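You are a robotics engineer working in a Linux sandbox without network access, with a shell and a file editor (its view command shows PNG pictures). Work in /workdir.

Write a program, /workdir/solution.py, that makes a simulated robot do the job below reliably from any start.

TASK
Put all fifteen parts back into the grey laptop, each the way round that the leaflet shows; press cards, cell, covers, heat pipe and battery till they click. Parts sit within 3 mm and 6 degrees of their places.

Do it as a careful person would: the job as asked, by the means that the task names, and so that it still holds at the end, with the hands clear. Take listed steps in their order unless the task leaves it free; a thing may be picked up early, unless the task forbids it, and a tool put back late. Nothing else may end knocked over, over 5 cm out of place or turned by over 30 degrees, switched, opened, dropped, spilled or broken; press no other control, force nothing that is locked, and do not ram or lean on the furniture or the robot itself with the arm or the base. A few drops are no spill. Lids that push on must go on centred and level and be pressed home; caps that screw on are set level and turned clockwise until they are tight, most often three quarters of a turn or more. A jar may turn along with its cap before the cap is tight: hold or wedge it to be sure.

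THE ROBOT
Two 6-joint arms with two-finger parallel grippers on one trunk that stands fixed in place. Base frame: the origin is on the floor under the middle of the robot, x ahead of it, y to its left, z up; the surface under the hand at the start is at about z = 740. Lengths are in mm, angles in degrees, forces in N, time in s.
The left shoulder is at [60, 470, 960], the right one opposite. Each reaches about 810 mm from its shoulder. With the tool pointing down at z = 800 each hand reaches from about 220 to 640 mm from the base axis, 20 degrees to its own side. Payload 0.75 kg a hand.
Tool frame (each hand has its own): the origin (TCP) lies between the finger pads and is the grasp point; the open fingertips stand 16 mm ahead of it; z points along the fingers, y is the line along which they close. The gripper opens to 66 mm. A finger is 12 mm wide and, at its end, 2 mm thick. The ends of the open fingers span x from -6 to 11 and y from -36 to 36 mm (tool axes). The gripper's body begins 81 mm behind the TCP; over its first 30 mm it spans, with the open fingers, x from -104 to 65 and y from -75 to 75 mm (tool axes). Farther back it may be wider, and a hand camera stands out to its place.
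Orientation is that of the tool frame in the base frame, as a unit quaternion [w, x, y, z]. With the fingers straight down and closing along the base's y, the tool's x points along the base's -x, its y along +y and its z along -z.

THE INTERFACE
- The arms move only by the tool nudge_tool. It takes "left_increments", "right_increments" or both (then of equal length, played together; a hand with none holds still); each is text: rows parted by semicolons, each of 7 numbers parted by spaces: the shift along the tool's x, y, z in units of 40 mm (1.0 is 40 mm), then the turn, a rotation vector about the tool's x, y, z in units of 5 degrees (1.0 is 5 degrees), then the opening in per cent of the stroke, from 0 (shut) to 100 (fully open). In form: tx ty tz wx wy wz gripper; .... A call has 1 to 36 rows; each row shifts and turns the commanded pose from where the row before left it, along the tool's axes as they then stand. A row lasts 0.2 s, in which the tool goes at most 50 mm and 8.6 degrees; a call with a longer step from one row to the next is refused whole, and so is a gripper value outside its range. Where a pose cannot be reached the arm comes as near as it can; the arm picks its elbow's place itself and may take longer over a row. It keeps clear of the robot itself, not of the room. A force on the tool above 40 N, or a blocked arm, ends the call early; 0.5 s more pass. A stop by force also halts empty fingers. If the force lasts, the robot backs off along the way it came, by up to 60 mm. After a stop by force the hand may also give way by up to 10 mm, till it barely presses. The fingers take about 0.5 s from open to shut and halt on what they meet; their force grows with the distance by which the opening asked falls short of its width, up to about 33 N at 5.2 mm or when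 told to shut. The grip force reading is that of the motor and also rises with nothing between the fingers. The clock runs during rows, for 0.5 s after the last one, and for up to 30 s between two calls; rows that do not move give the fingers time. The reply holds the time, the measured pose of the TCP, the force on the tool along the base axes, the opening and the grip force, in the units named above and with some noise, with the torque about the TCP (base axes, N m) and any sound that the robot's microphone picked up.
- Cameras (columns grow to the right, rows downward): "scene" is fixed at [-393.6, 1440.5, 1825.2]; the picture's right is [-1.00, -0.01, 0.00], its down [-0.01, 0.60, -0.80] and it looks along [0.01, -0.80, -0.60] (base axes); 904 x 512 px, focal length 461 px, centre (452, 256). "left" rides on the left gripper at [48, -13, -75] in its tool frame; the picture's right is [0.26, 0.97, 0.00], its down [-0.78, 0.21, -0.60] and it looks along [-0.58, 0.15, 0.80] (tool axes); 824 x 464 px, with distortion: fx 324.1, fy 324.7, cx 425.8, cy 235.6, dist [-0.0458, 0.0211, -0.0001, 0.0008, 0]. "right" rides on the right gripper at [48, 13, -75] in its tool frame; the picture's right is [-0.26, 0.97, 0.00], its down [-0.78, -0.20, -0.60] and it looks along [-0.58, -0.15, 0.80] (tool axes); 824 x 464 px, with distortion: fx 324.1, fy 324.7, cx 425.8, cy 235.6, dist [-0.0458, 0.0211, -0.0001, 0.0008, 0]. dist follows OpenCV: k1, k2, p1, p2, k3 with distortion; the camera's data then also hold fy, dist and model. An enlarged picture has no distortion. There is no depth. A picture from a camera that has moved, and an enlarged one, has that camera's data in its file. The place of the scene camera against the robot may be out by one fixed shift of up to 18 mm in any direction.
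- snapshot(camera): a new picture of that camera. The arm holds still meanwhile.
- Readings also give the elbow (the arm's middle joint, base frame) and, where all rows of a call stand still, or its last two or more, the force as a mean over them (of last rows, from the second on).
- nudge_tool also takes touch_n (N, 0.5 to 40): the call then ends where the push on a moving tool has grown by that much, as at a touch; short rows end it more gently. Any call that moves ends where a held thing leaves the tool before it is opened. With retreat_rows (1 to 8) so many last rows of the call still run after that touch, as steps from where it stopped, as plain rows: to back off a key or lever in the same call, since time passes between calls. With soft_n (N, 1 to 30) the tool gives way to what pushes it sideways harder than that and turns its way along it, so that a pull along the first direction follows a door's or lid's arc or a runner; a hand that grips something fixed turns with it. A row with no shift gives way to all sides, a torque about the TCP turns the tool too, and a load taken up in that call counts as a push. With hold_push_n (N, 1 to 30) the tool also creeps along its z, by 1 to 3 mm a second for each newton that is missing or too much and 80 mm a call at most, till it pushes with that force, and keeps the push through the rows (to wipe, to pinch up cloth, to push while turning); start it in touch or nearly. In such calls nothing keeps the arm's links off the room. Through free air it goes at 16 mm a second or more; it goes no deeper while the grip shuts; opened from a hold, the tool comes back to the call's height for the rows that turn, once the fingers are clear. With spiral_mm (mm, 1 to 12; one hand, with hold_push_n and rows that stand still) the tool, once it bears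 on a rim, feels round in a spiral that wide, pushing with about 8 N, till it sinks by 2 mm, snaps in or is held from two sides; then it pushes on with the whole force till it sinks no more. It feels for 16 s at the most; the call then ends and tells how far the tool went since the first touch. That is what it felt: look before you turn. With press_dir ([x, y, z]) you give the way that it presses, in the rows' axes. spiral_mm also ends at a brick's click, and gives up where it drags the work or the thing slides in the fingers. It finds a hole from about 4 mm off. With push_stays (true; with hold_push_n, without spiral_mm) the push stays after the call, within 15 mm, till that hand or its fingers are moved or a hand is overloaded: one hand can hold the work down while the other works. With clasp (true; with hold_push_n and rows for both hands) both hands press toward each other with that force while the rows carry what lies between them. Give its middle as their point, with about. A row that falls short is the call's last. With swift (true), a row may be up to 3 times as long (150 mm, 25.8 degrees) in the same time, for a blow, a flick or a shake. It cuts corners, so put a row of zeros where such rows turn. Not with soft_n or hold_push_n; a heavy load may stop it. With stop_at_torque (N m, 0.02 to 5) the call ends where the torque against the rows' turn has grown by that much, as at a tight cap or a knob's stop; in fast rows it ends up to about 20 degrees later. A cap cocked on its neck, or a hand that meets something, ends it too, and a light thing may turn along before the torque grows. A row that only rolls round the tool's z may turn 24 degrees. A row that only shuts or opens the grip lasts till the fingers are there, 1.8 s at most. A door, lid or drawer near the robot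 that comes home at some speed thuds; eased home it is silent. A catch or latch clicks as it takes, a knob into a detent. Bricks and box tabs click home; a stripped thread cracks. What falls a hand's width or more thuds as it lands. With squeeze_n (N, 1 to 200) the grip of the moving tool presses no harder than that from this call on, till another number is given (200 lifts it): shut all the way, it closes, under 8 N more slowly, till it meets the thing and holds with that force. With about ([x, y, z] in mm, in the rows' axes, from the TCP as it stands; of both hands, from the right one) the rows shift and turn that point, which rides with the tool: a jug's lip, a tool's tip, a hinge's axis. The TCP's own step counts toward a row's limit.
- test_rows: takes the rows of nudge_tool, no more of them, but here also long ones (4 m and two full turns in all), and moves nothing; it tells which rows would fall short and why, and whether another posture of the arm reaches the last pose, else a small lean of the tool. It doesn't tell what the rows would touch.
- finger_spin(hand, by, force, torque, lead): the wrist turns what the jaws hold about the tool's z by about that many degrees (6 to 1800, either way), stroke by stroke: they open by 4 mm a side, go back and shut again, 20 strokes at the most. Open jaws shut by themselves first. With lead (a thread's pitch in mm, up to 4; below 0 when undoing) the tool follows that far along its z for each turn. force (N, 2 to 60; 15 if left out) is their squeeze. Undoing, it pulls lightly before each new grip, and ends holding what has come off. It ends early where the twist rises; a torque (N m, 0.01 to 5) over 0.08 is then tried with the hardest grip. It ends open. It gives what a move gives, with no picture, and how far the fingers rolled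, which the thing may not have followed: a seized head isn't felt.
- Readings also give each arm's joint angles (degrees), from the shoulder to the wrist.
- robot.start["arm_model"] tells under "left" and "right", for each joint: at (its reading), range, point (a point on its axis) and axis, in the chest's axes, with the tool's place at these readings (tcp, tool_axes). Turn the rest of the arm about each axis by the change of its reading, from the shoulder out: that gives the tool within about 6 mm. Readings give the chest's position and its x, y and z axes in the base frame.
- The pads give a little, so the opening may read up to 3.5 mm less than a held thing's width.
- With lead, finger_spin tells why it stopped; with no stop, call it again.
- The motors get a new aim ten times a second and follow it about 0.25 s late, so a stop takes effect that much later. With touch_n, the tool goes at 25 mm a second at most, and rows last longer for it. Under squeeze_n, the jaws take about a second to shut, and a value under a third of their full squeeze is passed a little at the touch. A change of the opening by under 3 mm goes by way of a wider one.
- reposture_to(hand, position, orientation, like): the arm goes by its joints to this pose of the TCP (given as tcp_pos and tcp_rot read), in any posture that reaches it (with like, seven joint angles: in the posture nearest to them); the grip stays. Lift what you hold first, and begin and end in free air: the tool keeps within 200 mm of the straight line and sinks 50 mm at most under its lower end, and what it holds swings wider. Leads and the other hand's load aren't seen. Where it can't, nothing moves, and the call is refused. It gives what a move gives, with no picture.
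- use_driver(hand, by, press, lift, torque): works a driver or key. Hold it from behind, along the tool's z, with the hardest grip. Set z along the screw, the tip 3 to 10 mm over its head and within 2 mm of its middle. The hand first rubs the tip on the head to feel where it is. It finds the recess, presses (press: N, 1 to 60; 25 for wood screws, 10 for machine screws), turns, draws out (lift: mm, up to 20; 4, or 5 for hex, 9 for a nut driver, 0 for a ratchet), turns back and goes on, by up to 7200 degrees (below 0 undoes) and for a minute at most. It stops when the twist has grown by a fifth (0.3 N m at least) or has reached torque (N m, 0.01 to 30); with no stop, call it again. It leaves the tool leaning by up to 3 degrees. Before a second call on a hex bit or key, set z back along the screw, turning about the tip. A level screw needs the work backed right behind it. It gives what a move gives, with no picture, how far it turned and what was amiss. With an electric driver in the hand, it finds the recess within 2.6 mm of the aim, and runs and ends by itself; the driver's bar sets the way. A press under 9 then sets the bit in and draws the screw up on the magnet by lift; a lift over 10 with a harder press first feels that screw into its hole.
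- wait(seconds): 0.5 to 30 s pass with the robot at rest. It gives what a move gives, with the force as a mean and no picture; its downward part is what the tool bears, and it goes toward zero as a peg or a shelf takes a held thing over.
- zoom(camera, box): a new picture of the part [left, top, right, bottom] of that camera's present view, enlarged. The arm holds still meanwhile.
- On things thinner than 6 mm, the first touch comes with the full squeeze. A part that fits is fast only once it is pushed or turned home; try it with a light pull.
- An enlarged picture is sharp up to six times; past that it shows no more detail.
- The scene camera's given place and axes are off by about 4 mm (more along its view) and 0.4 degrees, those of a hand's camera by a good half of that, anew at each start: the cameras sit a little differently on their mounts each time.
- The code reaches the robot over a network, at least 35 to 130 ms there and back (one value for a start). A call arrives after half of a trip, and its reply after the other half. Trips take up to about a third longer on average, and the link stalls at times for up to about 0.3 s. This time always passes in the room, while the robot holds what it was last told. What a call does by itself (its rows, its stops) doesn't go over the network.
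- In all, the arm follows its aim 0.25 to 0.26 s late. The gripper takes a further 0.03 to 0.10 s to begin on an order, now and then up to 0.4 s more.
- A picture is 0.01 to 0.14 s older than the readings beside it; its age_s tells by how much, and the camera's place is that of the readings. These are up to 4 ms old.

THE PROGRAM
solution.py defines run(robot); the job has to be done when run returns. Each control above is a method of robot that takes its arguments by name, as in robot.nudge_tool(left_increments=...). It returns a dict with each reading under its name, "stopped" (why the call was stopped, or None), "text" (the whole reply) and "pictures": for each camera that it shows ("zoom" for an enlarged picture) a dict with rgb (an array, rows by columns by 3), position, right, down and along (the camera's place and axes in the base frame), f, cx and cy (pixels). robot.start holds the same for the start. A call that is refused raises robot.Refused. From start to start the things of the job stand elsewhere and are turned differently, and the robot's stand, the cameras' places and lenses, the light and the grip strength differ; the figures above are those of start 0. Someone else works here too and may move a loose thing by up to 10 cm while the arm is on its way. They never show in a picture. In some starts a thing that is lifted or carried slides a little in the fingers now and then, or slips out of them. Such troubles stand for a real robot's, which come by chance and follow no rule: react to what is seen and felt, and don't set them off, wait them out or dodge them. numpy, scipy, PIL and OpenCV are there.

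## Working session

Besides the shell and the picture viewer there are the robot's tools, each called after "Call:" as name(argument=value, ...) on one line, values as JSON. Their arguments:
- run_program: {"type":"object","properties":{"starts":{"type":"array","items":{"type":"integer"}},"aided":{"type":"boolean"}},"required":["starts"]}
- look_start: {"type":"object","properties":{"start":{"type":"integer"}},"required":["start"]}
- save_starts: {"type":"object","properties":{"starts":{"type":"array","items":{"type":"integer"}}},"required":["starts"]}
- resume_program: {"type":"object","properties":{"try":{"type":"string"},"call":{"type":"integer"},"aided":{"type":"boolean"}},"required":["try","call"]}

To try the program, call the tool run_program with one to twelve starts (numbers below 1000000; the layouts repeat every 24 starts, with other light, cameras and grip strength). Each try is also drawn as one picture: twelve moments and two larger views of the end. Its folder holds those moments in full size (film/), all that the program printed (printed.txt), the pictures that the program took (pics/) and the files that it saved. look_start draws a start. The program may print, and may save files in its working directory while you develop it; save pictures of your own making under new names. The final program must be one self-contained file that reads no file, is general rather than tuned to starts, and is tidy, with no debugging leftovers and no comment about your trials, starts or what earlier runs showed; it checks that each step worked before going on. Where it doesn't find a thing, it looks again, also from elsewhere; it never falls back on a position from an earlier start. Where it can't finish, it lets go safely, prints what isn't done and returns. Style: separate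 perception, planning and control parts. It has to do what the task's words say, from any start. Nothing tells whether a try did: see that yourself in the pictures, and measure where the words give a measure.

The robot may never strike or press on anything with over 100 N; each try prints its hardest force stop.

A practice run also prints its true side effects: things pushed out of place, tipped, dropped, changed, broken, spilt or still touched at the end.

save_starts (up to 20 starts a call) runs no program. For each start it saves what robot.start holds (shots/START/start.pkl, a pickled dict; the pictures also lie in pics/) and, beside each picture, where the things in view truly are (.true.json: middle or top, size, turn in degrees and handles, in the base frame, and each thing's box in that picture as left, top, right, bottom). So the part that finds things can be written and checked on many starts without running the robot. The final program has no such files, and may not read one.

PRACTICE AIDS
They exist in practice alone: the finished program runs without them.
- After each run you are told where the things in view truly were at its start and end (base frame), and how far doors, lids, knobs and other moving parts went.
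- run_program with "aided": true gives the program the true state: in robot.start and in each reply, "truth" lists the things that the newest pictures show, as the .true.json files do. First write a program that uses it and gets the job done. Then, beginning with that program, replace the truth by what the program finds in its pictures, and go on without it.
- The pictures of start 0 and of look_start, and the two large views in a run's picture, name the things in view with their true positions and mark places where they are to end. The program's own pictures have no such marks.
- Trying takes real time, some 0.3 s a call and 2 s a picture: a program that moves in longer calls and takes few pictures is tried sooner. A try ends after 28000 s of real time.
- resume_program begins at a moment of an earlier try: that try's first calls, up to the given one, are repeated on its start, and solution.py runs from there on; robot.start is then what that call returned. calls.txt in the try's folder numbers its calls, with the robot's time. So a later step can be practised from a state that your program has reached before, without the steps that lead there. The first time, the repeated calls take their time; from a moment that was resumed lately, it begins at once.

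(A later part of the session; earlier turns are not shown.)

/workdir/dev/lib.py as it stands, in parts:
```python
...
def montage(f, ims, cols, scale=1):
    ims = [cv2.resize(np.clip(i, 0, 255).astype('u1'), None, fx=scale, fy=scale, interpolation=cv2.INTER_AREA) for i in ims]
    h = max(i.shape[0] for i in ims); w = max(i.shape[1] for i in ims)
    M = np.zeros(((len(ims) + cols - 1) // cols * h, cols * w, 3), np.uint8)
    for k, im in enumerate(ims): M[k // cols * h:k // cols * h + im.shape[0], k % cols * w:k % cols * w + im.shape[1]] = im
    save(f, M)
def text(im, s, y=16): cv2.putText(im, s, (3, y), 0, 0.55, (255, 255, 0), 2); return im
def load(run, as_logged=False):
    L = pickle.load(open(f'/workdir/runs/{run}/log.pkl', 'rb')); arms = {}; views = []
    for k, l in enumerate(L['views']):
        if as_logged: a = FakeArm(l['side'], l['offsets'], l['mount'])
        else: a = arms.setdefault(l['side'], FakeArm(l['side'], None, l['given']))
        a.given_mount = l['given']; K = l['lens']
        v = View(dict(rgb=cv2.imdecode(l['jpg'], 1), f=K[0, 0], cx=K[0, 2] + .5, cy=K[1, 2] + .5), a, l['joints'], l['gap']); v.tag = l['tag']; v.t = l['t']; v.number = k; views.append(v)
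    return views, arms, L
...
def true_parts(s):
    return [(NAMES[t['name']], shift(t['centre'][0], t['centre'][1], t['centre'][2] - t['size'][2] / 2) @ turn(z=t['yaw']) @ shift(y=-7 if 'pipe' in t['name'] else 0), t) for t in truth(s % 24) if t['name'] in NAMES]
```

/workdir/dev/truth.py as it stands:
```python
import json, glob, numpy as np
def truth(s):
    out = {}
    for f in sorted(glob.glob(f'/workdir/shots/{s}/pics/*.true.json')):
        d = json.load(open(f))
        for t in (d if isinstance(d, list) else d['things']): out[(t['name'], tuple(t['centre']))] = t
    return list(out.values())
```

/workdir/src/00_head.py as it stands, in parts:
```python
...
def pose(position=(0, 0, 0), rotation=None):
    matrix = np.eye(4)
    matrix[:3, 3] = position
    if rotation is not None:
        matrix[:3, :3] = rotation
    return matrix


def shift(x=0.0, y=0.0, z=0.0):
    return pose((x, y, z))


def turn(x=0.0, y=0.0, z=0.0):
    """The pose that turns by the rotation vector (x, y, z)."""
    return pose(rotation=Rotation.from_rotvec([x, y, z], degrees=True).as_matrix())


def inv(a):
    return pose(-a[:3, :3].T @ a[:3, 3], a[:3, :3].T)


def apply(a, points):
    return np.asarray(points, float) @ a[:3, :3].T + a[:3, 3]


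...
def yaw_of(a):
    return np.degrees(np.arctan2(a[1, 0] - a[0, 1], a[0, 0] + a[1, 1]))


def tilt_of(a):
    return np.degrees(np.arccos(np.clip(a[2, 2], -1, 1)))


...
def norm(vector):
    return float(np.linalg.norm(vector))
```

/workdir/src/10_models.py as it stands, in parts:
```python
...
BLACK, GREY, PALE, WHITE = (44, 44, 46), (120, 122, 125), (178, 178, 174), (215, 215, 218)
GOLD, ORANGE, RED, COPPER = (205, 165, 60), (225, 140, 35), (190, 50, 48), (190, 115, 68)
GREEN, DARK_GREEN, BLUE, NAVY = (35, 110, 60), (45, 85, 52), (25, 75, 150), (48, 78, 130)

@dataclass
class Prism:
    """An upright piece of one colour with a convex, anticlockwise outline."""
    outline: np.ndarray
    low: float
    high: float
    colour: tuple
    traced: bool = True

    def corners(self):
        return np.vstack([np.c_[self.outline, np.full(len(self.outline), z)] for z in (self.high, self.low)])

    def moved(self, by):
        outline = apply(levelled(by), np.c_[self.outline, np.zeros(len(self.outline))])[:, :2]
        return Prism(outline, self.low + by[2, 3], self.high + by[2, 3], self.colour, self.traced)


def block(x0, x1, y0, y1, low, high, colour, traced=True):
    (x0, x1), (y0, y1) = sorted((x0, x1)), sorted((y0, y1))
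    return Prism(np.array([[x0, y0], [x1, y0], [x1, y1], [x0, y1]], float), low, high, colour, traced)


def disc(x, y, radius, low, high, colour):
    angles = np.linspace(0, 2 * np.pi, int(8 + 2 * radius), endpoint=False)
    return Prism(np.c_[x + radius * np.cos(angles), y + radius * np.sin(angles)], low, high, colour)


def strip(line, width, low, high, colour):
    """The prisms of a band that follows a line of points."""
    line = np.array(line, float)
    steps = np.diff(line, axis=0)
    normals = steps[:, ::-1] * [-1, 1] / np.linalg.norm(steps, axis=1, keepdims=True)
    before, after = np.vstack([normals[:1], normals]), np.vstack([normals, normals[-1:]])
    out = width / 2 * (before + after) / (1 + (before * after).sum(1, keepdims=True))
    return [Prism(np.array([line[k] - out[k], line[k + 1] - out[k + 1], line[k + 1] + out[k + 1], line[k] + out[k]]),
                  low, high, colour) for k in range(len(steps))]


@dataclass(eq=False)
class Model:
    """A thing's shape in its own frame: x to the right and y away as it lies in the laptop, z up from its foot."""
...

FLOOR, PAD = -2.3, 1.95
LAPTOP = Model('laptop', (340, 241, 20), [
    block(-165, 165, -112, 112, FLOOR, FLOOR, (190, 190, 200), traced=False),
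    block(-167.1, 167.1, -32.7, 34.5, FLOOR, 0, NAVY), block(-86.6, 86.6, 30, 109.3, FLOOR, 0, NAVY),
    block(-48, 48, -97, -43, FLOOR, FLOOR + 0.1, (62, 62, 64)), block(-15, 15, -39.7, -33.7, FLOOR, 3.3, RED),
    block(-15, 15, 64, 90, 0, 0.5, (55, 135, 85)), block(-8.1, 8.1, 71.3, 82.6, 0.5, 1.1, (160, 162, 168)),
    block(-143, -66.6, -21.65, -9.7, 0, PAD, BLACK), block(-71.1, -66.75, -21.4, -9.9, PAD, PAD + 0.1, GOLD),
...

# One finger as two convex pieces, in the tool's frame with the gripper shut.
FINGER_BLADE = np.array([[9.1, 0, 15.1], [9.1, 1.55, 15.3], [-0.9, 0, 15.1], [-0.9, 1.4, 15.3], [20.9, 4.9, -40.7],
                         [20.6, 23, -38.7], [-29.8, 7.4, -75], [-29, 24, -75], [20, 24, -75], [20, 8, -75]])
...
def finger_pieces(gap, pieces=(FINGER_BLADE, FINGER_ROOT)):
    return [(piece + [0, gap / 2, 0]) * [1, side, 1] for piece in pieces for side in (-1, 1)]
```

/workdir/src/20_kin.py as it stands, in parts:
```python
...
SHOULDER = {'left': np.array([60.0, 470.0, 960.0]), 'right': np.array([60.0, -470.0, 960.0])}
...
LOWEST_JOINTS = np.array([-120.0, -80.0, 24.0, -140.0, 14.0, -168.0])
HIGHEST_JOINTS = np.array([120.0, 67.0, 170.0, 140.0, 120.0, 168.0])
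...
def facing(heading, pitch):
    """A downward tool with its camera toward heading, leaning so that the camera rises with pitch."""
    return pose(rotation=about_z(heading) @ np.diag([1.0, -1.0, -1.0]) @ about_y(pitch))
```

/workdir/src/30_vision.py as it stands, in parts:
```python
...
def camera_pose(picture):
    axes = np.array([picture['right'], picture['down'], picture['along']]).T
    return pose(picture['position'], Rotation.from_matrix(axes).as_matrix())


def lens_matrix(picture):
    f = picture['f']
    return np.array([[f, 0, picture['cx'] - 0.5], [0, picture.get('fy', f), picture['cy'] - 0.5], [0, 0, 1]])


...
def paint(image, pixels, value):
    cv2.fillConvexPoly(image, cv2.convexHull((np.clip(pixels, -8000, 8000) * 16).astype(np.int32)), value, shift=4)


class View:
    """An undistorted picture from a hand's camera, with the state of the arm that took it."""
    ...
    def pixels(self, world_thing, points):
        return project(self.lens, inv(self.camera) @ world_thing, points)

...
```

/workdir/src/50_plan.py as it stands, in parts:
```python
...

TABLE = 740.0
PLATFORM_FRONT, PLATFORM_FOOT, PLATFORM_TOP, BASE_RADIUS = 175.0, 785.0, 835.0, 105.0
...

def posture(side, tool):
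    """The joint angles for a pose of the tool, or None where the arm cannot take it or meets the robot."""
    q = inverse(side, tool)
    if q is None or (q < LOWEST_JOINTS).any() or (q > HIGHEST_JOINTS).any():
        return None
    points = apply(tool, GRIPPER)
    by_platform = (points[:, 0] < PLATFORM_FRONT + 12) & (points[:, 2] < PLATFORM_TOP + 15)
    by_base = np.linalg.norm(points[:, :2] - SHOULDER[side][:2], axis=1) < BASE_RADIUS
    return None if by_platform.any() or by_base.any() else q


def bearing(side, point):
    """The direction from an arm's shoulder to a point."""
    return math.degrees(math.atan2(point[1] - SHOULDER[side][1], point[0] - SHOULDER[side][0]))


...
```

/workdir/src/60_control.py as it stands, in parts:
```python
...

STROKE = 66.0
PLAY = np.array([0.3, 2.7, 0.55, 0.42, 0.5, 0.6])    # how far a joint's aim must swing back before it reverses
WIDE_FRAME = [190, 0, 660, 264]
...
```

```bash
cd /workdir; python - <<'E'
s=open('src/10_models.py').read()
a=s.index('@dataclass(eq=False)\nclass Model'); b=s.index('FLOOR, PAD =')
s=s[:a]+'''@dataclass
class Hold:
    """Two opposite sides by which a part can be gripped."""
    width: float
    span: float             # how far from their middle
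    height: float           # of the fingertips over the part's foot
    heading: float = 0.0    # the direction in which the sides run
    middle: tuple = (0.0, 0.0)


@dataclass(eq=False)
class Model:
    """A thing's shape in its own frame: x to the right and y away as it lies in the laptop, z up from its foot."""
    name: str
    size: tuple
    prisms: list
    holds: tuple = ()
    period: float = 360.0    # the turn after which it looks the same; 0 if it is round

    @property
    def radius(self):
        return math.hypot(*self.size[:2]) / 2


TOUCHPAD = Model('touchpad', (96, 54, 4), [
    block(-48, 48, -27, 27, 0, 2.4, DARK_GREEN), block(-11, 11, 15, 20, 2.4, 4, WHITE),
    block(-9, 9, 20, 27, 2.4, 2.8, ORANGE), block(-38.5, -30.5, -4, 4, 2.4, 3.4, BLACK)], [Hold(54, 28, -0.8)])
SPEAKER = Model('speaker', (24, 62, 10), [
    block(-12, 12, -31, 31, 0, 9.6, BLACK), block(-8, 8, -17.3, 17.3, 9.6, 9.8, GREY),
    *[disc(0, y, 4.3, 9.6, 10, (60, 100, 190)) for y in (-25.5, 25.5)]], [Hold(24, 12, 4, 90)], 180)
FAN = Model('fan', (54, 54, 9), [
    Prism(np.array([[-20, -27], [20, -27], [25, -25], [27, -20], [27, 27], [-27, 27], [-27, -20], [-25, -25]], float),
          0, 8.8, BLACK),
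    block(-25.5, 25.5, 21.5, 27, 8.8, 9, ORANGE), disc(0, -2, 9, 8.9, 9, (170, 182, 190))],
    [Hold(54, 0, 4), Hold(54, 0, 4, 90)])
MEMORY = Model('memory module', (70, 30, 4), [
    block(-35, 35, -15, 15, 0, 2.4, GREEN), block(-34.5, 34.5, 11, 15, 2.4, 2.5, GOLD),
    block(-31, -21, -11, 7, 2.4, 3.8, BLACK), block(-18, -8, -11, 7, 2.4, 3.8, BLACK),
    block(-3.5, 33, -11, 7, 3.7, 3.8, WHITE)], [Hold(30, 20, -1)])
PORT_BOARD = Model('port board', (44, 30, 8), [
    block(-22, 22, -15, 15, 0, 2.4, RED), block(-16, -7, -4.5, 4.5, 2.4, 3.6, BLACK),
    block(8, 22, 1, 14, 2.4, 8, (150, 150, 148)), block(8, 22, -14, -1, 2.4, 8, (150, 150, 148))], [Hold(30, 6, -1)])
WIRELESS = Model('wireless card', (30, 22, 4), [
    block(-15, 15, -11, 11, 0, 2.4, (190, 186, 172)), block(-12, 9, -9.3, 9.3, 2.4, 4, WHITE),
    block(11.5, 15, -10.5, 10.5, 2.4, 2.5, GOLD)], [Hold(22, 0, -1)])
CELL = Model('clock cell', (20, 20, 3.2), [disc(0, 0, 10, 0, 3.2, (140, 141, 142))], [Hold(20, 0, -1)], 0)
DRIVE = Model('drive card', (80, 22, 4), [
    block(-40, 40, -11, 11, 0, 2.4, BLACK), block(-37.5, 15, -10, 10, 3.7, 3.8, WHITE),
    block(36, 40, -10.5, 10.5, 2.4, 2.5, GOLD)], [Hold(22, 10, -1, middle=(-4, 0))])
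SHIELD = Model('shield', (160, 40, 8), [
    block(-80, 80, -20, 20, 0, 8, PALE),
    *[disc(6.4 * k, y, 1, 8, 8.01, BLACK) for k in range(-11, 12) for y in (-10, 0, 10)]], [Hold(40, 50, 3)], 180)
SPREADER = Model('heat spreader', (66, 22, 5), [
    block(-33, 33, -11, 11, 0, 1.8, (10, 35, 80)),
    *[block(-33, 33, y - 1, y + 1, 1.8, 5, BLUE) for y in (-10, -5, 0, 5, 10)]], [Hold(22, 10, 0)], 180)
PIPE_LINE = [(30.5, 0), (40.5, 3), (67, 23.5), (78, 26.5), (146, 26.5)]
HEAT_PIPE = Model('heat pipe', (293, 52, 10), [
    block(-22, 22, -18, 18, 0, 3, COPPER),
    *strip([(-x, y) for x, y in PIPE_LINE[::-1]] + PIPE_LINE, 10, 5, 9, COPPER)], [Hold(36, 6, -0.8), Hold(10, 26, 4)])
BATTERY = Model('battery', (196, 56, 9), [
    block(-98, 98, -28, 28, 0, 8.8, BLACK), block(-15, 15, 19, 28, 8.8, 9, RED),
    block(35, 88, -21, 9.5, 8.8, 8.9, PALE)], [Hold(56, 0, 3)])

'''+s[b:]
a=s.index('# One finger')
s=s[:a]+'''LAPTOP_RIM = [block(-170, 170, s * 112, s * 120, FLOOR, 11, GREY) for s in (-1, 1)] + [
    block(s * 165, s * 170, -120, 120, FLOOR, 11, GREY) for s in (-1, 1)]


@dataclass(eq=False)
class Bay:
    """A part's place in the laptop."""
    model: Model
    seat: np.ndarray        # the pose of the part there, in the laptop's frame
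    guides: list            # the posts that stand round it
    presses: tuple = ()     # where on the part to press it home


def corner_guides(x, y, half_x, half_y, length, top):
    return [block(x + a * (half_x - length), x + a * (half_x + 3), y + b * (half_y - length), y + b * (half_y + 3),
                  FLOOR, top, GREY) for a in (-1, 1) for b in (-1, 1)]


def cornered_bay(model, x, y, z, length, top, presses=()):
    return Bay(model, shift(x, y, z), corner_guides(x, y, model.size[0] / 2, model.size[1] / 2, length, top), presses)


MIDDLE = ((0, 0),)
BAYS = [    # in the leaflet's order
    cornered_bay(SPEAKER, -137, -72, FLOOR, 6, 1.6), cornered_bay(SPEAKER, 137, -72, FLOOR, 6, 1.6),
    cornered_bay(TOUCHPAD, 0, -70, FLOOR, 6, 1.6),
    cornered_bay(FAN, -121, 64.9, FLOOR, 13.5, 1.6), cornered_bay(FAN, 121, 64.9, FLOOR, 13.5, 1.6),
    cornered_bay(MEMORY, -39.3, 28.7, PAD, 4, 4.3, MIDDLE), cornered_bay(MEMORY, 39.3, 28.7, PAD, 4, 4.3, MIDDLE),
    cornered_bay(PORT_BOARD, 142, -9.6, PAD, 3.5, 4.3, MIDDLE),
    cornered_bay(WIRELESS, 46.35, -15.7, PAD, 3.5, 4.3, MIDDLE),
    Bay(CELL, shift(-14.1, -15.6, PAD), corner_guides(-14.1, -15.6, 8.5, 6, 1, 4.3), MIDDLE),
    cornered_bay(DRIVE, -104.7, -15.7, PAD, 3.5, 4.3, MIDDLE),
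    cornered_bay(SHIELD, 0, 28.7, 0, 6, 4, MIDDLE),
    Bay(SPREADER, shift(-109.3, -15.7, PAD + 4), corner_guides(-109, -15.7, 25, 12, 2, 8.5), MIDDLE),
    Bay(HEAT_PIPE, shift(0, 77, PAD), corner_guides(0, 77, 22, 18, 6, 4.5), MIDDLE),
    cornered_bay(BATTERY, 0, -70, 2.6, 9, 6.3, MIDDLE)]

'''+s[a:]
open('src/10_models.py','w').write(s)
E
cat > src/55_grasp.py <<'E'

# ---------------------------------------------------------------- planning: grasps

FINGERTIP = FINGER_BLADE[[2, 0]]    # the two corners of the tip, without and with the camera on their side
FINGER_SKIN = np.array([[x, y, 15.2 - back] for back in (0, 2, 5, 10, 20, 35) for y in (0, 1.5 + 0.38 * back)
                        for x in np.linspace(-0.9 - 0.32 * back, 9.1 + 0.21 * back, 5)])
PITCHES = (-15, -5, 5, 14, 22, 28, 33, 37)
JAW_MARGIN = 4.5


class Relief:
    """The heights of everything on the table, on a millimetre grid in the laptop's frame."""
    HALF = np.array([750, 450])

    def __init__(self, world_laptop, parts):
        self.laptop_world = inv(world_laptop)
        self.heights = np.full(2 * self.HALF[::-1], -99, np.float32)
        shapes = [prism.corners() for prism in LAPTOP.prisms + LAPTOP_RIM + [post for bay in BAYS for post in bay.guides]]
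        shapes += [apply(self.laptop_world @ part.pose, prism.corners()) for part in parts for prism in part.model.prisms]
        for corners in sorted(shapes, key=lambda corners: corners[:, 2].max()):
            paint(self.heights, corners[:, :2] + self.HALF, float(corners[:, 2].max()))
        self.near = cv2.dilate(self.heights, np.ones((3, 3)))
        self.around = np.maximum(cv2.dilate(self.heights, np.ones((17, 17))), PEDESTAL - LAPTOP_LEVEL)
        self.around[self.HALF[1] + LEAFLET_FOOT:, self.HALF[0] - LEAFLET_HALF:self.HALF[0] + LEAFLET_HALF] = 260

    def room(self, heights, world_thing, points):
        """The least height of the points over a grid of heights."""
        points = apply(self.laptop_world @ world_thing, points)
        columns, rows = np.clip(np.round(points[:, :2]).astype(int) + self.HALF, 0, 2 * self.HALF - 1).T
        return float((points[:, 2] - heights[rows, columns]).min())

    def crowding(self, tool, opening):
        """What it costs to bring the hand to a pose; infinite where it would hit something."""
        fingers = self.room(self.near, tool, np.vstack(finger_pieces(opening, [FINGER_SKIN])))
        body = self.room(self.around, tool, GRIPPER)
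        return math.inf if fingers < -1.5 or body < 3 else max(0, 0.8 - fingers) + max(0, 9 - body) / 3


@dataclass(eq=False)
class Grasp:
    part_tool: np.ndarray
    hold: Hold
    cost: float


def touching(heading, pitch):
    """The tool with the lowest part of its fingertips on the origin."""
    lean = facing(heading, pitch)
    corners = apply(lean, FINGERTIP)
    share = np.clip(0.5 - pitch / 70, 0, 1)
    x, y, _ = (1 - share) * corners[0] + share * corners[1]
    return shift(-x, -y, -corners[:, 2].min()) @ lean


def pitch_cost(pitch):
    return ((pitch - 16) / 22) ** 2


@functools.cache
def grasps_of(model):
    return [Grasp(shift(*hold.middle, hold.height) @ turn(z=hold.heading) @ shift(x=offset) @ touching(flip, pitch), hold,
                  rank + pitch_cost(pitch) + 3 * abs(offset) / model.radius)
            for rank, hold in enumerate(model.holds) for flip in (0, 180) for pitch in PITCHES
            for offset in np.unique(np.linspace(-hold.span, hold.span, 5))]


def strain(side, tool):
    """What a pose of the tool costs the arm, counting the poses just above it; infinite if it cannot take them."""
    q, above = posture(side, tool), posture(side, shift(z=25) @ tool)
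    if q is None or above is None:
        return math.inf
    return float(np.maximum(0, 1 - np.minimum(q - LOWEST_JOINTS, HIGHEST_JOINTS - q) / 12).sum())


def lookalikes(model, world_part, fixed=False):
    """The poses in which a part lies the same; a round one may lie any way unless its place is fixed."""
    step = model.period or (180 if fixed else 30)
    return [world_part @ turn(z=angle) for angle in np.arange(0, 360, step)]


def tipped(side, world_part, model, angle):
    """The part's pose when it stands on its near long edge, tipped toward the arm."""
    way = math.copysign(1, world_part[:2, 1] @ (world_part[:2, 3] - SHOULDER[side][:2]))
    edge = shift(y=-way * model.prisms[0].outline[:, 1].max())
    return world_part @ edge @ turn(x=way * angle) @ inv(edge)


def pick_cost(side, grasp, model, world_part, relief):
    """The cheapest way to take a part by a grasp: (cost, the part's pose as it counts for that grasp)."""
    options = [(math.inf, None)]
    for lying in lookalikes(model, world_part):
        tool = lying @ grasp.part_tool
        if (cost := strain(side, tool)) < math.inf:
            options.append((cost + relief.crowding(tool, min(grasp.hold.width + 2 * JAW_MARGIN, STROKE)), lying))
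    return min(options, key=lambda option: option[0])


def put_cost(side, grasp, model, world_part, relief, tips=(0,)):
    """The cheapest way to put a part down by a grasp: (cost, the part's pose when it is let go)."""
    options = [(math.inf, None)]
    for angle in tips:
        standing = tipped(side, world_part, model, angle)
        tool = standing @ grasp.part_tool
        if (cost := strain(side, tool)) < math.inf:
            options.append((cost + angle / 2 + relief.crowding(tool, grasp.hold.width + 3), standing))
    return min(options, key=lambda option: option[0])


@dataclass
class Transfer:
    cost: float
    side: str
    grasp: Grasp
    source: np.ndarray
    target: np.ndarray


def transfers(model, source, target, relief, tips=(0,)):
    """All the ways to move a part with one hand, cheapest first."""
    found = []
    for side, grasp in itertools.product(SHOULDER, grasps_of(model)):
        putting, standing = put_cost(side, grasp, model, target, relief, tips)
        if putting < math.inf:
            picking, lying = pick_cost(side, grasp, model, source, relief)
            if picking < math.inf:
                found.append(Transfer(grasp.cost + picking + putting, side, grasp, lying, standing))
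    return sorted(found, key=lambda transfer: transfer.cost)
E
python - <<'E'
s=open('/workdir/src/50_plan.py').read()
a=s.index('TABLE = 740.0'); b=s.index('def posture')
s=s[:a]+'''TABLE, BOARD, LAPTOP_LEVEL, PEDESTAL = 740.0, 745.0, 750.0, 752.0
LEAFLET_FOOT, LEAFLET_HALF = 180, 250    # where the leaflet stands, in the laptop's frame
PLATFORM_FRONT, PLATFORM_TOP, BASE_RADIUS = 175.0, 835.0, 105.0
# Points on the gripper's body, the block opposite its camera, the camera and the wrist, in the tool's frame.
GRIPPER = np.array([[x, y, z] for xs, ys, zs in (
    ((-35, -2, 30), np.linspace(-75, 75, 11), (-81, -111)), ((-104, -85, -60), (-24, -8, 8, 24), (-81, -125)),
    ((50, 70), np.linspace(-38, 38, 6), (-72, -125)), ((-45, 45), (-45, 45), (-200,)))
    for x in xs for y in ys for z in zs], float)


'''+s[b:]
open('/workdir/src/50_plan.py','w').write(s)
s=open('/workdir/src/60_control.py').read().replace('STROKE = 66.0\n',''); open('/workdir/src/60_control.py','w').write(s)
s=open('/workdir/src/10_models.py').read().replace('# One finger','STROKE = 66.0\n# One finger'); open('/workdir/src/10_models.py','w').write(s)
E
cat > /tmp/pl.py <<'E'
exec(open('/workdir/dev/lib.py').read())
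from types import SimpleNamespace as NS
laps=pickle.load(open('dev/laps.pkl','rb'))
def pitch_of(g): return np.degrees(np.arcsin(g.part_tool[2,0]))
for s in range(24):
    L=shift(round((laps[s][0,3]-497)/50)*50+497,round((laps[s][1,3]-30)/50)*50+30,750)@turn(z=-90)
    parts=[NS(model=m,pose=T,bay=None) for m,T,t in true_parts(s)]; line=[]; t0=time.time()
    for b in BAYS:
        opts=[]
        for p in parts:
            if p.model is b.model and p.bay is None:
                R=Relief(L,[x for x in parts if x is not p]); T=transfers(p.model,p.pose,L@b.seat,R,(0,6,12,18,24,30)); opts.append((T[0].cost if T else 99,p,T))
        if not opts: line.append(b.model.name[:4]+' ?'); continue
        c,p,T=min(opts,key=lambda o:o[0]+0.01*norm(o[1].pose[:3,3]-(L@b.seat)[:3,3]))
        nm=b.model.name.split()[-1][:4] if 'heat' in b.model.name else b.model.name[:4]
        line.append(f'{nm} {T[0].side[0]}{pitch_of(T[0].grasp):.0f}'+(f'/T{tilt_of(T[0].target):.0f}' if tilt_of(T[0].target)>1 else '')+(f'({c:.0f})' if c>3 else '') if T else nm.upper()+' XX')
        p.pose=L@b.seat; p.bay=b
    print(s,L[:2,3].astype(int),' '.join(line),'%.0fs'%(time.time()-t0))
E
python /tmp/pl.py
```

```text
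0 [447  30] spea l14 SPEA XX touc l14(3) FAN XX fan r14 memo r37 memo r22 port r14 wire l22 cloc l14 driv l14 shie r28 spre l14 pipe r33(4) batt l14 5s
1 [497 -20] spea l14 spea r14 touc l14(3) FAN XX fan r22 memo r33(3) memo r22 port r14 wire l33/T6(5) cloc l22 driv l14 shie r28 spre l14 pipe r28/T6(6) batt l14 3s
2 [547 -70] spea l33 spea r14 touc l28(5) fan l28/T18(10) fan r22 memo r37/T6(6) memo r22 port r14 WIRE XX cloc l33/T18(11) driv l28 shie r37 spre l28 pipe r33/T12(10) batt l33/T6(4) 2s
3 [497 -20] spea l14 SPEA XX touc l14(3) FAN XX fan r28/T30(17) memo r33(3) memo r22 port r14 wire l33/T6(5) cloc l22 driv l14 shie r28 spre l14 pipe r28/T6(7) batt l22 3s
4 [597  30] SPEA XX spea r14 touc l22(4) fan l33 fan r28/T30(17) MEMO XX memo r33/T30(19) PORT XX wire l33/T24(16) cloc l28/T12(8) driv l22 shie r28/T30(18) spre l22 PIPE XX batt l28 2s
5 [547 -20] SPEA XX spea r14 touc l22(4) fan l28 fan r22 memo r28/T18(13) memo r33(3) PORT XX wire l33/T24(15) cloc l28/T6(4) driv l22 shie r37(4) spre l22 pipe r22/T24(15) batt l28 2s
6 [447  80] SPEA XX spea r33 touc l14(3) fan l14 fan r22 memo r37/T12(10) memo r28 port r14 wire l14 cloc l14 driv l14 shie r33 spre l14 PIPE XX BATT XX 3s
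7 [447 130] spea l22 spea r14 touc l14(3) fan l37(4) fan r33 memo l28 memo r37/T6(6) port r14 wire l14 cloc l14 driv l14 shie r37/T6(7) spre l14 pipe l22 batt l14 3s
8 [497 -20] SPEA XX spea r14 touc l14(3) fan l22 fan r22 memo r33(3) memo r22 port r14 wire l33/T6(5) cloc l22 driv l14 shie r28 spre l14 pipe r28/T6(6) batt l22 3s
9 [497 -20] SPEA XX spea r22 touc l14(3) fan l14 fan r22 memo r33(3) memo r22 port r14 wire l33/T6(5) cloc l22 driv l14 shie r28 spre l14 pipe r28/T6(6) batt l22 3s
10 [497  30] SPEA XX spea r5 touc l14(3) fan l22 fan r-5/T12(8) memo r37/T12(10) memo r28 port r14 wire l28 cloc l22 driv l14 shie r28 spre l14 pipe l37/T6(6) batt l14 2s
11 [447  30] spea l5 spea r22 touc l14(3) fan l14 fan r14 memo r37 memo r22 port r14 wire l22 cloc l14 driv l14 shie r28 spre l14 pipe r33(3) batt l14 3s
12 [497  80] spea l14 spea r-5 touc l14(3) FAN XX fan r28/T6(4) MEMO XX memo r37/T6(6) PORT XX wire l22 cloc l14 driv l14 shie r37/T6(7) spre l14 pipe l28 batt l14 3s
13 [547 130] SPEA XX spea r22 touc l14(3) fan l22 FAN XX MEMO XX MEMO XX PORT XX wire l22 cloc l14 driv l14 shie l33(3) spre l14 pipe l28/T6(6) batt l14 2s
14 [547 -20] spea l5 spea r14 touc l22(4) fan l28/T12(7) fan r28 memo r28/T18(13) memo r33(3) port r14 wire ? cloc l28/T6(4) driv l22 shie r37(4) spre l22 pipe r22/T24(15) batt l28 2s
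15 [497  80] SPEA XX spea r14 touc l14(3) fan l5 fan r28 MEMO XX memo r37/T6(6) port r14 wire l22 cloc l14 driv l14 shie r37/T6(7) spre l14 pipe l28 batt l22 2s
16 [447  30] spea l14 SPEA XX touc l14(3) FAN XX fan r37 memo r37 memo r22 port r14 wire ? cloc l14 driv l14 shie r28 spre l14 PIPE XX batt l22 3s
17 [497 -70] spea l14 spea r14 touc l22(4) fan l33 fan r14 memo r28 memo r22 port r14 wire l33/T30(18) cloc l37 driv l22 shie r22 spre l22 pipe r33 batt l28 3s
18 [447  80] spea l14 spea r14 touc l14(3) fan l28 FAN XX memo r37/T12(10) memo r28 port r14 wire l14 cloc l14 driv l14 shie r33 spre l14 PIPE XX batt l14 3s
19 [497  30] SPEA XX spea r14 touc l14(3) fan l22 fan r22 memo r37/T12(10) memo r28 port r14 wire l22 cloc l22 driv l14 shie r28 spre l14 pipe l37/T6(6) batt l14 2s
20 [447  30] spea l14 spea r14 touc l14(3) fan l14 fan r14 memo r37 memo r22 port r14 wire l22 cloc l14 driv l14 shie r37 spre l14 PIPE XX batt l28 3s
21 [497  80] spea l14 spea r22 touc l14(3) fan l14 FAN XX MEMO XX memo r37/T6(6) port r14 wire l22 cloc l14 driv l14 shie r37/T6(9) spre l14 pipe l28 batt l14 3s
22 [447 -20] spea l22 spea ? touc l14(3) fan l14 fan r22 memo r28 memo r14 port r14 wire l28 cloc l22 driv l14 shie r22 spre l14 PIPE XX BATT XX 3s
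23 [547  30] SPEA XX SPEA XX touc l14(3) fan l14 FAN XX MEMO XX memo r33/T12(9) port r22 wire l33/T6(5) cloc l22 driv l14 shie r33/T12(9) spre l14 pipe l37/T18(13) batt l22 2s
```

```bash
cd /workdir; cat > /tmp/pl2.py <<'E'
exec(open('/workdir/dev/lib.py').read())
from types import SimpleNamespace as NS
laps=pickle.load(open('dev/laps.pkl','rb'))
def pitch_of(g): return np.degrees(np.arcsin(g.part_tool[2,0]))
for s in range(24):
    L=shift(round((laps[s][0,3]-497)/50)*50+497,round((laps[s][1,3]-30)/50)*50+30,750)@turn(z=-90)
    parts=[NS(model=m,pose=T,bay=None,t=t) for m,T,t in true_parts(s)]
    for p in parts:
        R=Relief(L,[x for x in parts if x is not p])
        c=[(pick_cost(side,g,p.model,p.pose,R)[0]+g.cost,side,pitch_of(g)) for side in SHOULDER for g in grasps_of(p.model)]; c=[x for x in c if x[0]<99]
        if len(c)<1 or min(c)[0]>3:
            side='left' if p.pose[1,3]>0 else 'right'
            print(s,p.model.name,p.pose[:3,3],'yaw',round(yaw_of(p.pose)),'tilt',p.t['tilt'],'r',round(norm(p.pose[:2,3]-SHOULDER[side][:2])),'bear',round(bearing(side,p.pose[:2,3])),len(c),min(c) if c else None, 'reach-only',sum(strain(side,l@g.part_tool)<99 for g in grasps_of(p.model) for l in lookalikes(p.model,p.pose)))
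E
python /tmp/pl2.py
```

```text
0 speaker [ 657. -291.  740.] yaw -160 tilt 0 r 623 bear 17 0 None reach-only 0
0 fan [700.  305.  739.5] yaw 60 tilt 0 r 661 bear -14 0 None reach-only 4
1 fan [698.  292.  739.5] yaw -64 tilt 0 r 662 bear -16 0 None reach-only 2
3 speaker [ 672. -364.  740.] yaw 13 tilt 0 r 621 bear 10 0 None reach-only 0
3 fan [675.  238.  739.5] yaw -108 tilt 0 r 657 bear -21 0 None reach-only 0
4 speaker [745. 446. 740.] yaw 139 tilt 0 r 685 bear -2 0 None reach-only 0
4 port board [ 737. -319.  752.] yaw -83 tilt 0 r 694 bear 13 0 None reach-only 0
5 speaker [754. 303. 740.] yaw -106 tilt 0 r 714 bear -14 0 None reach-only 0
5 port board [ 658. -345.  752.] yaw -91 tilt 0 r 611 bear 12 0 None reach-only 0
6 speaker [628. 299. 740.] yaw -130 tilt 0 r 593 bear -17 0 None reach-only 80
6 heat pipe [256.    45.12 749.  ] yaw -91 tilt 0 r 468 bear -65 0 None reach-only 0
6 battery [255.  354.  744.5] yaw 96 tilt 0 r 227 bear -31 0 None reach-only 0
7 fan [596.  355.  743.5] yaw -130 tilt 6 r 548 bear -12 1 (np.float64(3.297247012917981), 'left', np.float64(37.0)) reach-only 23
8 speaker [686. 184. 740.] yaw -88 tilt 0 r 688 bear -25 0 None reach-only 10
9 speaker [656. 218. 740.] yaw -112 tilt 0 r 647 bear -23 0 None reach-only 4
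10 speaker [737. 385. 740.] yaw 15 tilt 0 r 682 bear -7 0 None reach-only 0
12 fan [714.  381.  739.5] yaw -100 tilt 0 r 660 bear -8 0 None reach-only 0
12 port board [ 649. -284.  752.] yaw -91 tilt 0 r 618 bear 18 0 None reach-only 0
13 speaker [637. 632. 740.] yaw 19 tilt 0 r 599 bear 16 0 None reach-only 0
13 port board [ 668. -204.  752.] yaw -91 tilt 0 r 664 bear 24 0 None reach-only 0
15 speaker [679. 346. 740.] yaw 78 tilt 0 r 631 bear -11 0 None reach-only 8
16 speaker [ 213. -217.  743.] yaw 158 tilt 8 r 296 bear 59 0 None reach-only 0
16 fan [696.  237.  739.5] yaw 52 tilt 0 r 677 bear -20 0 None reach-only 3
16 heat pipe [248.04  40.27 749.  ] yaw -84 tilt 0 r 469 bear -66 0 None reach-only 0
18 fan [ 713.  -190.   739.5] yaw 92 tilt 0 r 710 bear 23 0 None reach-only 0
18 heat pipe [256.    98.24 749.  ] yaw -92 tilt 0 r 420 bear -62 0 None reach-only 0
19 speaker [675. 168. 740.] yaw -164 tilt 0 r 685 bear -26 0 None reach-only 0
20 heat pipe [258.     6.12 749.  ] yaw -91 tilt 0 r 504 bear -67 0 None reach-only 0
22 heat pipe [249.   -58.24 749.  ] yaw -88 tilt 0 r 453 bear 65 0 None reach-only 0
22 battery [230.  296.  743.5] yaw -96 tilt 6 r 243 bear -46 0 None reach-only 0
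23 speaker [764. 440. 740.] yaw -12 tilt 0 r 705 bear -2 0 None reach-only 0
23 fan [ 753.  -311.   739.5] yaw -29 tilt 0 r 711 bear 13 0 None reach-only 0
```

```bash
cd /workdir; python - <<'E'
s=open('src/10_models.py').read()
s=s.replace("[Hold(24, 12, 4, 90)], 180)","[Hold(24, 12, 4, 90), Hold(62, 0, 4)], 180)").replace("[Hold(30, 6, -1)])","\n    [Hold(30, 6, -1), Hold(44, 0, -1, 90)])").replace("148))], \n","148))],\n")
s=s.replace("[Hold(22, 0, -1)])","[Hold(22, 0, -1), Hold(30, 0, -1, 90)])")
open('src/10_models.py','w').write(s)
s=open('src/20_kin.py').read().replace('168.0','174.0'); open('src/20_kin.py','w').write(s)
s=open('src/50_plan.py').read().replace("PLATFORM_FRONT + 12) & (points[:, 2] < PLATFORM_TOP + 15)","PLATFORM_FRONT) & (points[:, 2] < PLATFORM_TOP)").replace("175.0, 835.0, 105.0","180.0, 839.0, 105.0"); open('src/50_plan.py','w').write(s)
s=open('src/55_grasp.py').read().replace("PITCHES = (-15, -5, 5, 14, 22, 28, 33, 37)","PITCHES = (-33, -27, -21, -14, -7, 0, 7, 14, 21, 27, 32, 35, 37.5)"); open('src/55_grasp.py','w').write(s)
E
cat > /tmp/pl2.py <<'E'
exec(open('/workdir/dev/lib.py').read())
from types import SimpleNamespace as NS
laps=pickle.load(open('dev/laps.pkl','rb'))
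def pitch_of(g): return np.degrees(np.arcsin(g.part_tool[2,0]))
for s in range(24):
    L=shift(round((laps[s][0,3]-497)/50)*50+497,round((laps[s][1,3]-30)/50)*50+30,750)@turn(z=-90)
    parts=[NS(model=m,pose=T,bay=None,t=t) for m,T,t in true_parts(s)]
    for p in parts:
        R=Relief(L,[x for x in parts if x is not p]); out=[]
        for skews in ((0,),(-12,12),(-24,24)):
            c=[(round(pick_cost(side,g,p.model,p.pose@turn(z=k),R)[0]+g.cost,1),side[0],round(pitch_of(g)),g.hold.width,k) for side in SHOULDER for g in grasps_of(p.model) for k in skews]; c=[(float(x[0]),*x[1:]) for x in c if x[0]<99]
            out.append(min(c) if c else None)
            if c and min(c)[0]<2.5: break
        if len(out)>1:
            side='left' if p.pose[1,3]>0 else 'right'
            print(s,p.model.name,p.pose[:3,3],'yaw',round(yaw_of(p.pose)),'r',round(norm(p.pose[:2,3]-SHOULDER[side][:2])),'bear',round(bearing(side,p.pose[:2,3])),out)
E
python /tmp/pl2.py
```

```text
0 fan [700.  305.  739.5] yaw 60 r 661 bear -14 [None, None, None]
1 fan [698.  292.  739.5] yaw -64 r 662 bear -16 [None, (1.2, 'l', 27, 54, 12)]
3 fan [675.  238.  739.5] yaw -108 r 657 bear -21 [None, None, (2.0, 'l', 35, 54, -24)]
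4 speaker [745. 446. 740.] yaw 139 r 685 bear -2 [None, (2.7, 'l', 35, 62, 12), (2.0, 'l', 32, 24, -24)]
4 port board [ 737. -319.  752.] yaw -83 r 694 bear 13 [(3.0, 'r', 32, 44, 0), (2.6, 'r', 35, 44, -12), (2.6, 'r', 35, 44, 24)]
5 speaker [754. 303. 740.] yaw -106 r 714 bear -14 [None, (2.8, 'l', 35, 24, 12), None]
6 speaker [628. 299. 740.] yaw -130 r 593 bear -17 [None, None, None]
7 fan [596.  355.  743.5] yaw -130 r 548 bear -12 [(3.7, 'l', 38, 54, 0), (1.7, 'l', 35, 54, -12)]
8 speaker [686. 184. 740.] yaw -88 r 688 bear -25 [None, None, None]
9 speaker [656. 218. 740.] yaw -112 r 647 bear -23 [None, (0.5, 'l', 32, 24, 12)]
12 fan [714.  381.  739.5] yaw -100 r 660 bear -8 [None, (1.7, 'l', 27, 54, -12)]
15 speaker [679. 346. 740.] yaw 78 r 631 bear -11 [None, (1.8, 'l', 32, 24, -12)]
16 fan [696.  237.  739.5] yaw 52 r 677 bear -20 [None, None, None]
18 fan [ 713.  -190.   739.5] yaw 92 r 710 bear 23 [None, None, None]
19 speaker [675. 168. 740.] yaw -164 r 685 bear -26 [None, None, None]
23 speaker [764. 440. 740.] yaw -12 r 705 bear -2 [(4.0, 'l', 38, 62, 0), None, (4.1, 'l', 38, 62, 24)]
23 fan [ 753.  -311.   739.5] yaw -29 r 711 bear 13 [None, None, None]
```

```bash
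cd /workdir; cat > /tmp/sc.py <<'E'
exec(open('/workdir/dev/lib.py').read())
laps=pickle.load(open('dev/laps.pkl','rb')); ims=[]
for s in (0,6,8,16,18,19,23,4,5):
    st=pickle.load(open(f'shots/{s}/start.pkl','rb')); p=st['pictures']['scene']
    im=cv2.resize(np.asarray(p['rgb'])[140:380,30:300],None,fx=2.2,fy=2.2,interpolation=cv2.INTER_CUBIC); ims.append(text(im,str(s)))
montage('/tmp/a.png',ims,3)
E
python /tmp/sc.py
```

```text
(no output)
```

View /tmp/a.png

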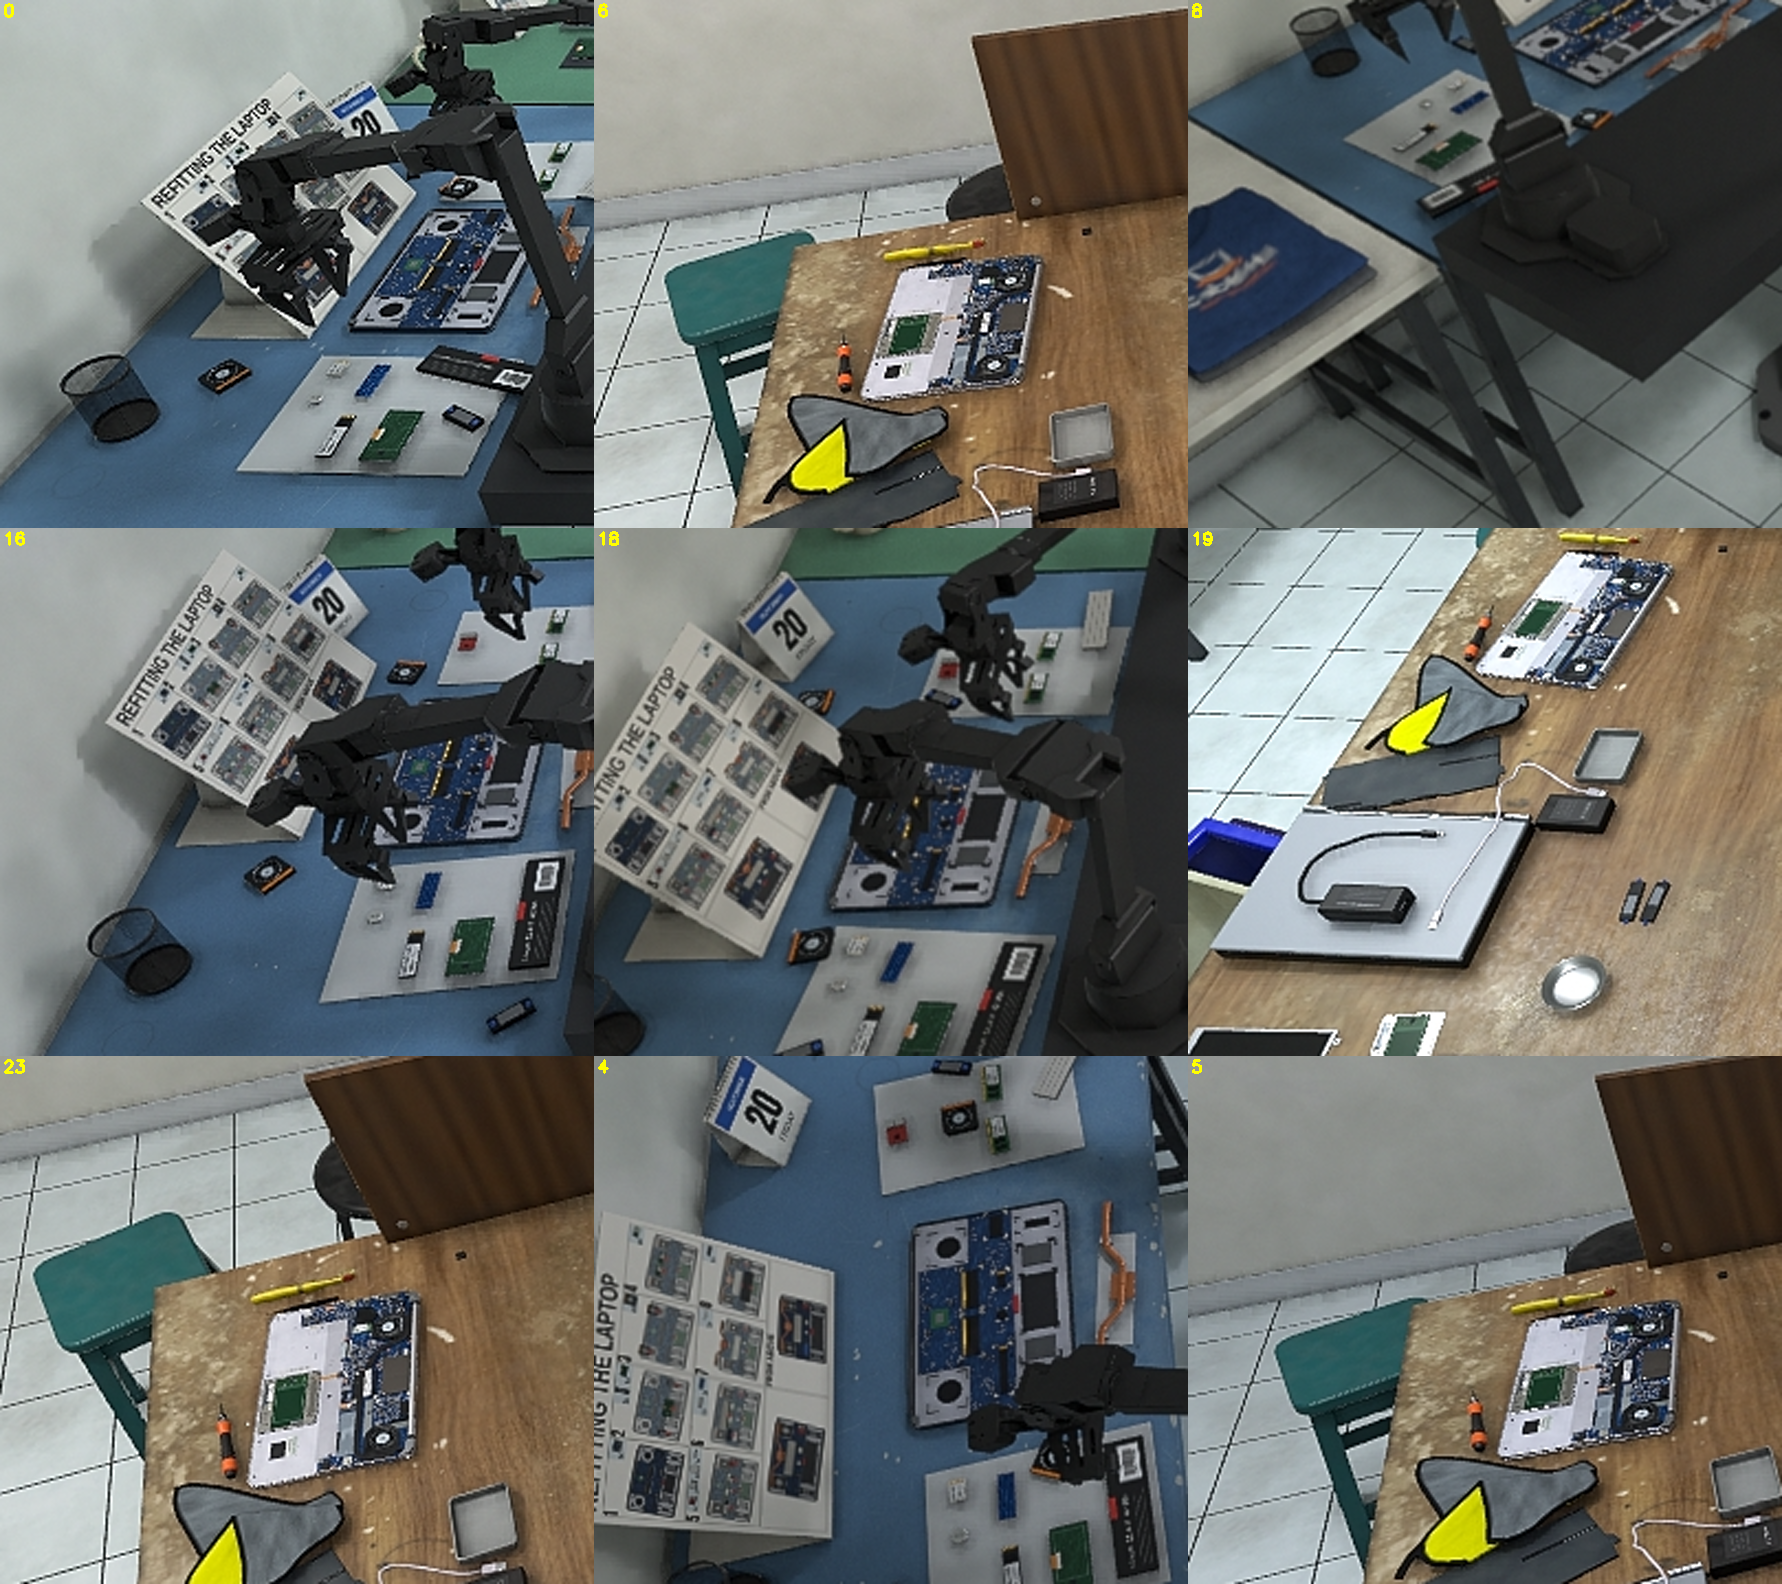

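```bash
cd /workdir; cat > /tmp/lf.py <<'E'
exec(open('/workdir/dev/lib.py').read())
laps=pickle.load(open('dev/laps.pkl','rb'))
obs={0:dict(tl=(141,203),tr=(290,72),br=(416,192),bl=(310,335),cup=(118,425),cuptop=(103,378),foot=(191,336)),16:dict(tl=(106,194),tr=(222,24),br=(378,137),bl=(303,307),cup=(152,445),cuptop=(130,410),foot=(175,318)),4:dict(bl=(237,482),br=(240,216),cal1=(197,104),cal2=(218,34),cal3=(137,110),caltop1=(110,62)),18:dict(tr=(94,94),br=(252,210),bl=(171,427),cal1=(200,158),cal2=(240,118),caltop1=(146,96),caltop2=(192,44))}
for s,o in obs.items():
    p=pickle.load(open(f'shots/{s}/start.pkl','rb'))['pictures']['scene']; K=lens_matrix(p); C=camera_pose(p)
    v=View.__new__(View); v.lens=K; v.camera=C
    T=json.load(open(glob.glob(f'shots/{s}/pics/*scene.true.json')[0])); T=T if isinstance(T,list) else T['things']
    K[:2,2]+=np.median([np.mean(np.reshape(t['box'],(2,2)),0)-v.pixels(np.eye(4),t['centre']) for t in T if 'box' in t],0)
    C=inv(laps[s])@C
    ray=lambda k:C[:3,:3]@np.linalg.inv(K)@np.r_[np.array(o[k])/2.2+[30,140]-0.3,1]
    at=lambda k,i,val:C[:3,3]+ray(k)*(val-C[i,3])/ray(k)[i]
    P={k:at(k,2,-9) for k in o if k[0]!='t' and 'top' not in k}
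    for k,b in(('tl','bl'),('tr','br'),('cuptop','cup'),('caltop1','cal1'),('caltop2','cal2')):
        if k in o: P[k]=at(k,0,P[b][0])
    print(s,{k:x.round().tolist() for k,x in P.items()})
E
python /tmp/lf.py
```

```text
0 {'br': [251.0, 181.0, -9.0], 'bl': [-178.0, 176.0, -9.0], 'cup': [-381.0, 358.0, -9.0], 'foot': [-183.0, 368.0, -9.0], 'tl': [-178.0, 334.0, 247.0], 'tr': [251.0, 334.0, 249.0], 'cuptop': [-381.0, 334.0, 86.0]}
16 {'br': [287.0, 228.0, -9.0], 'bl': [-125.0, 230.0, -9.0], 'cup': [-368.0, 357.0, -9.0], 'foot': [-130.0, 421.0, -9.0], 'tl': [-125.0, 381.0, 249.0], 'tr': [287.0, 380.0, 247.0], 'cuptop': [-368.0, 341.0, 75.0]}
4 {'bl': [-306.0, 228.0, -9.0], 'br': [117.0, 241.0, -9.0], 'cal1': [338.0, 318.0, -9.0], 'cal2': [471.0, 291.0, -9.0], 'cal3': [346.0, 412.0, -9.0], 'caltop1': [338.0, 365.0, 126.0]}
18 {'br': [199.0, 184.0, -9.0], 'bl': [-230.0, 191.0, -9.0], 'cal1': [331.0, 302.0, -9.0], 'cal2': [428.0, 261.0, -9.0], 'tr': [199.0, 321.0, 246.0], 'caltop1': [331.0, 333.0, 130.0], 'caltop2': [428.0, 279.0, 154.0]}
```

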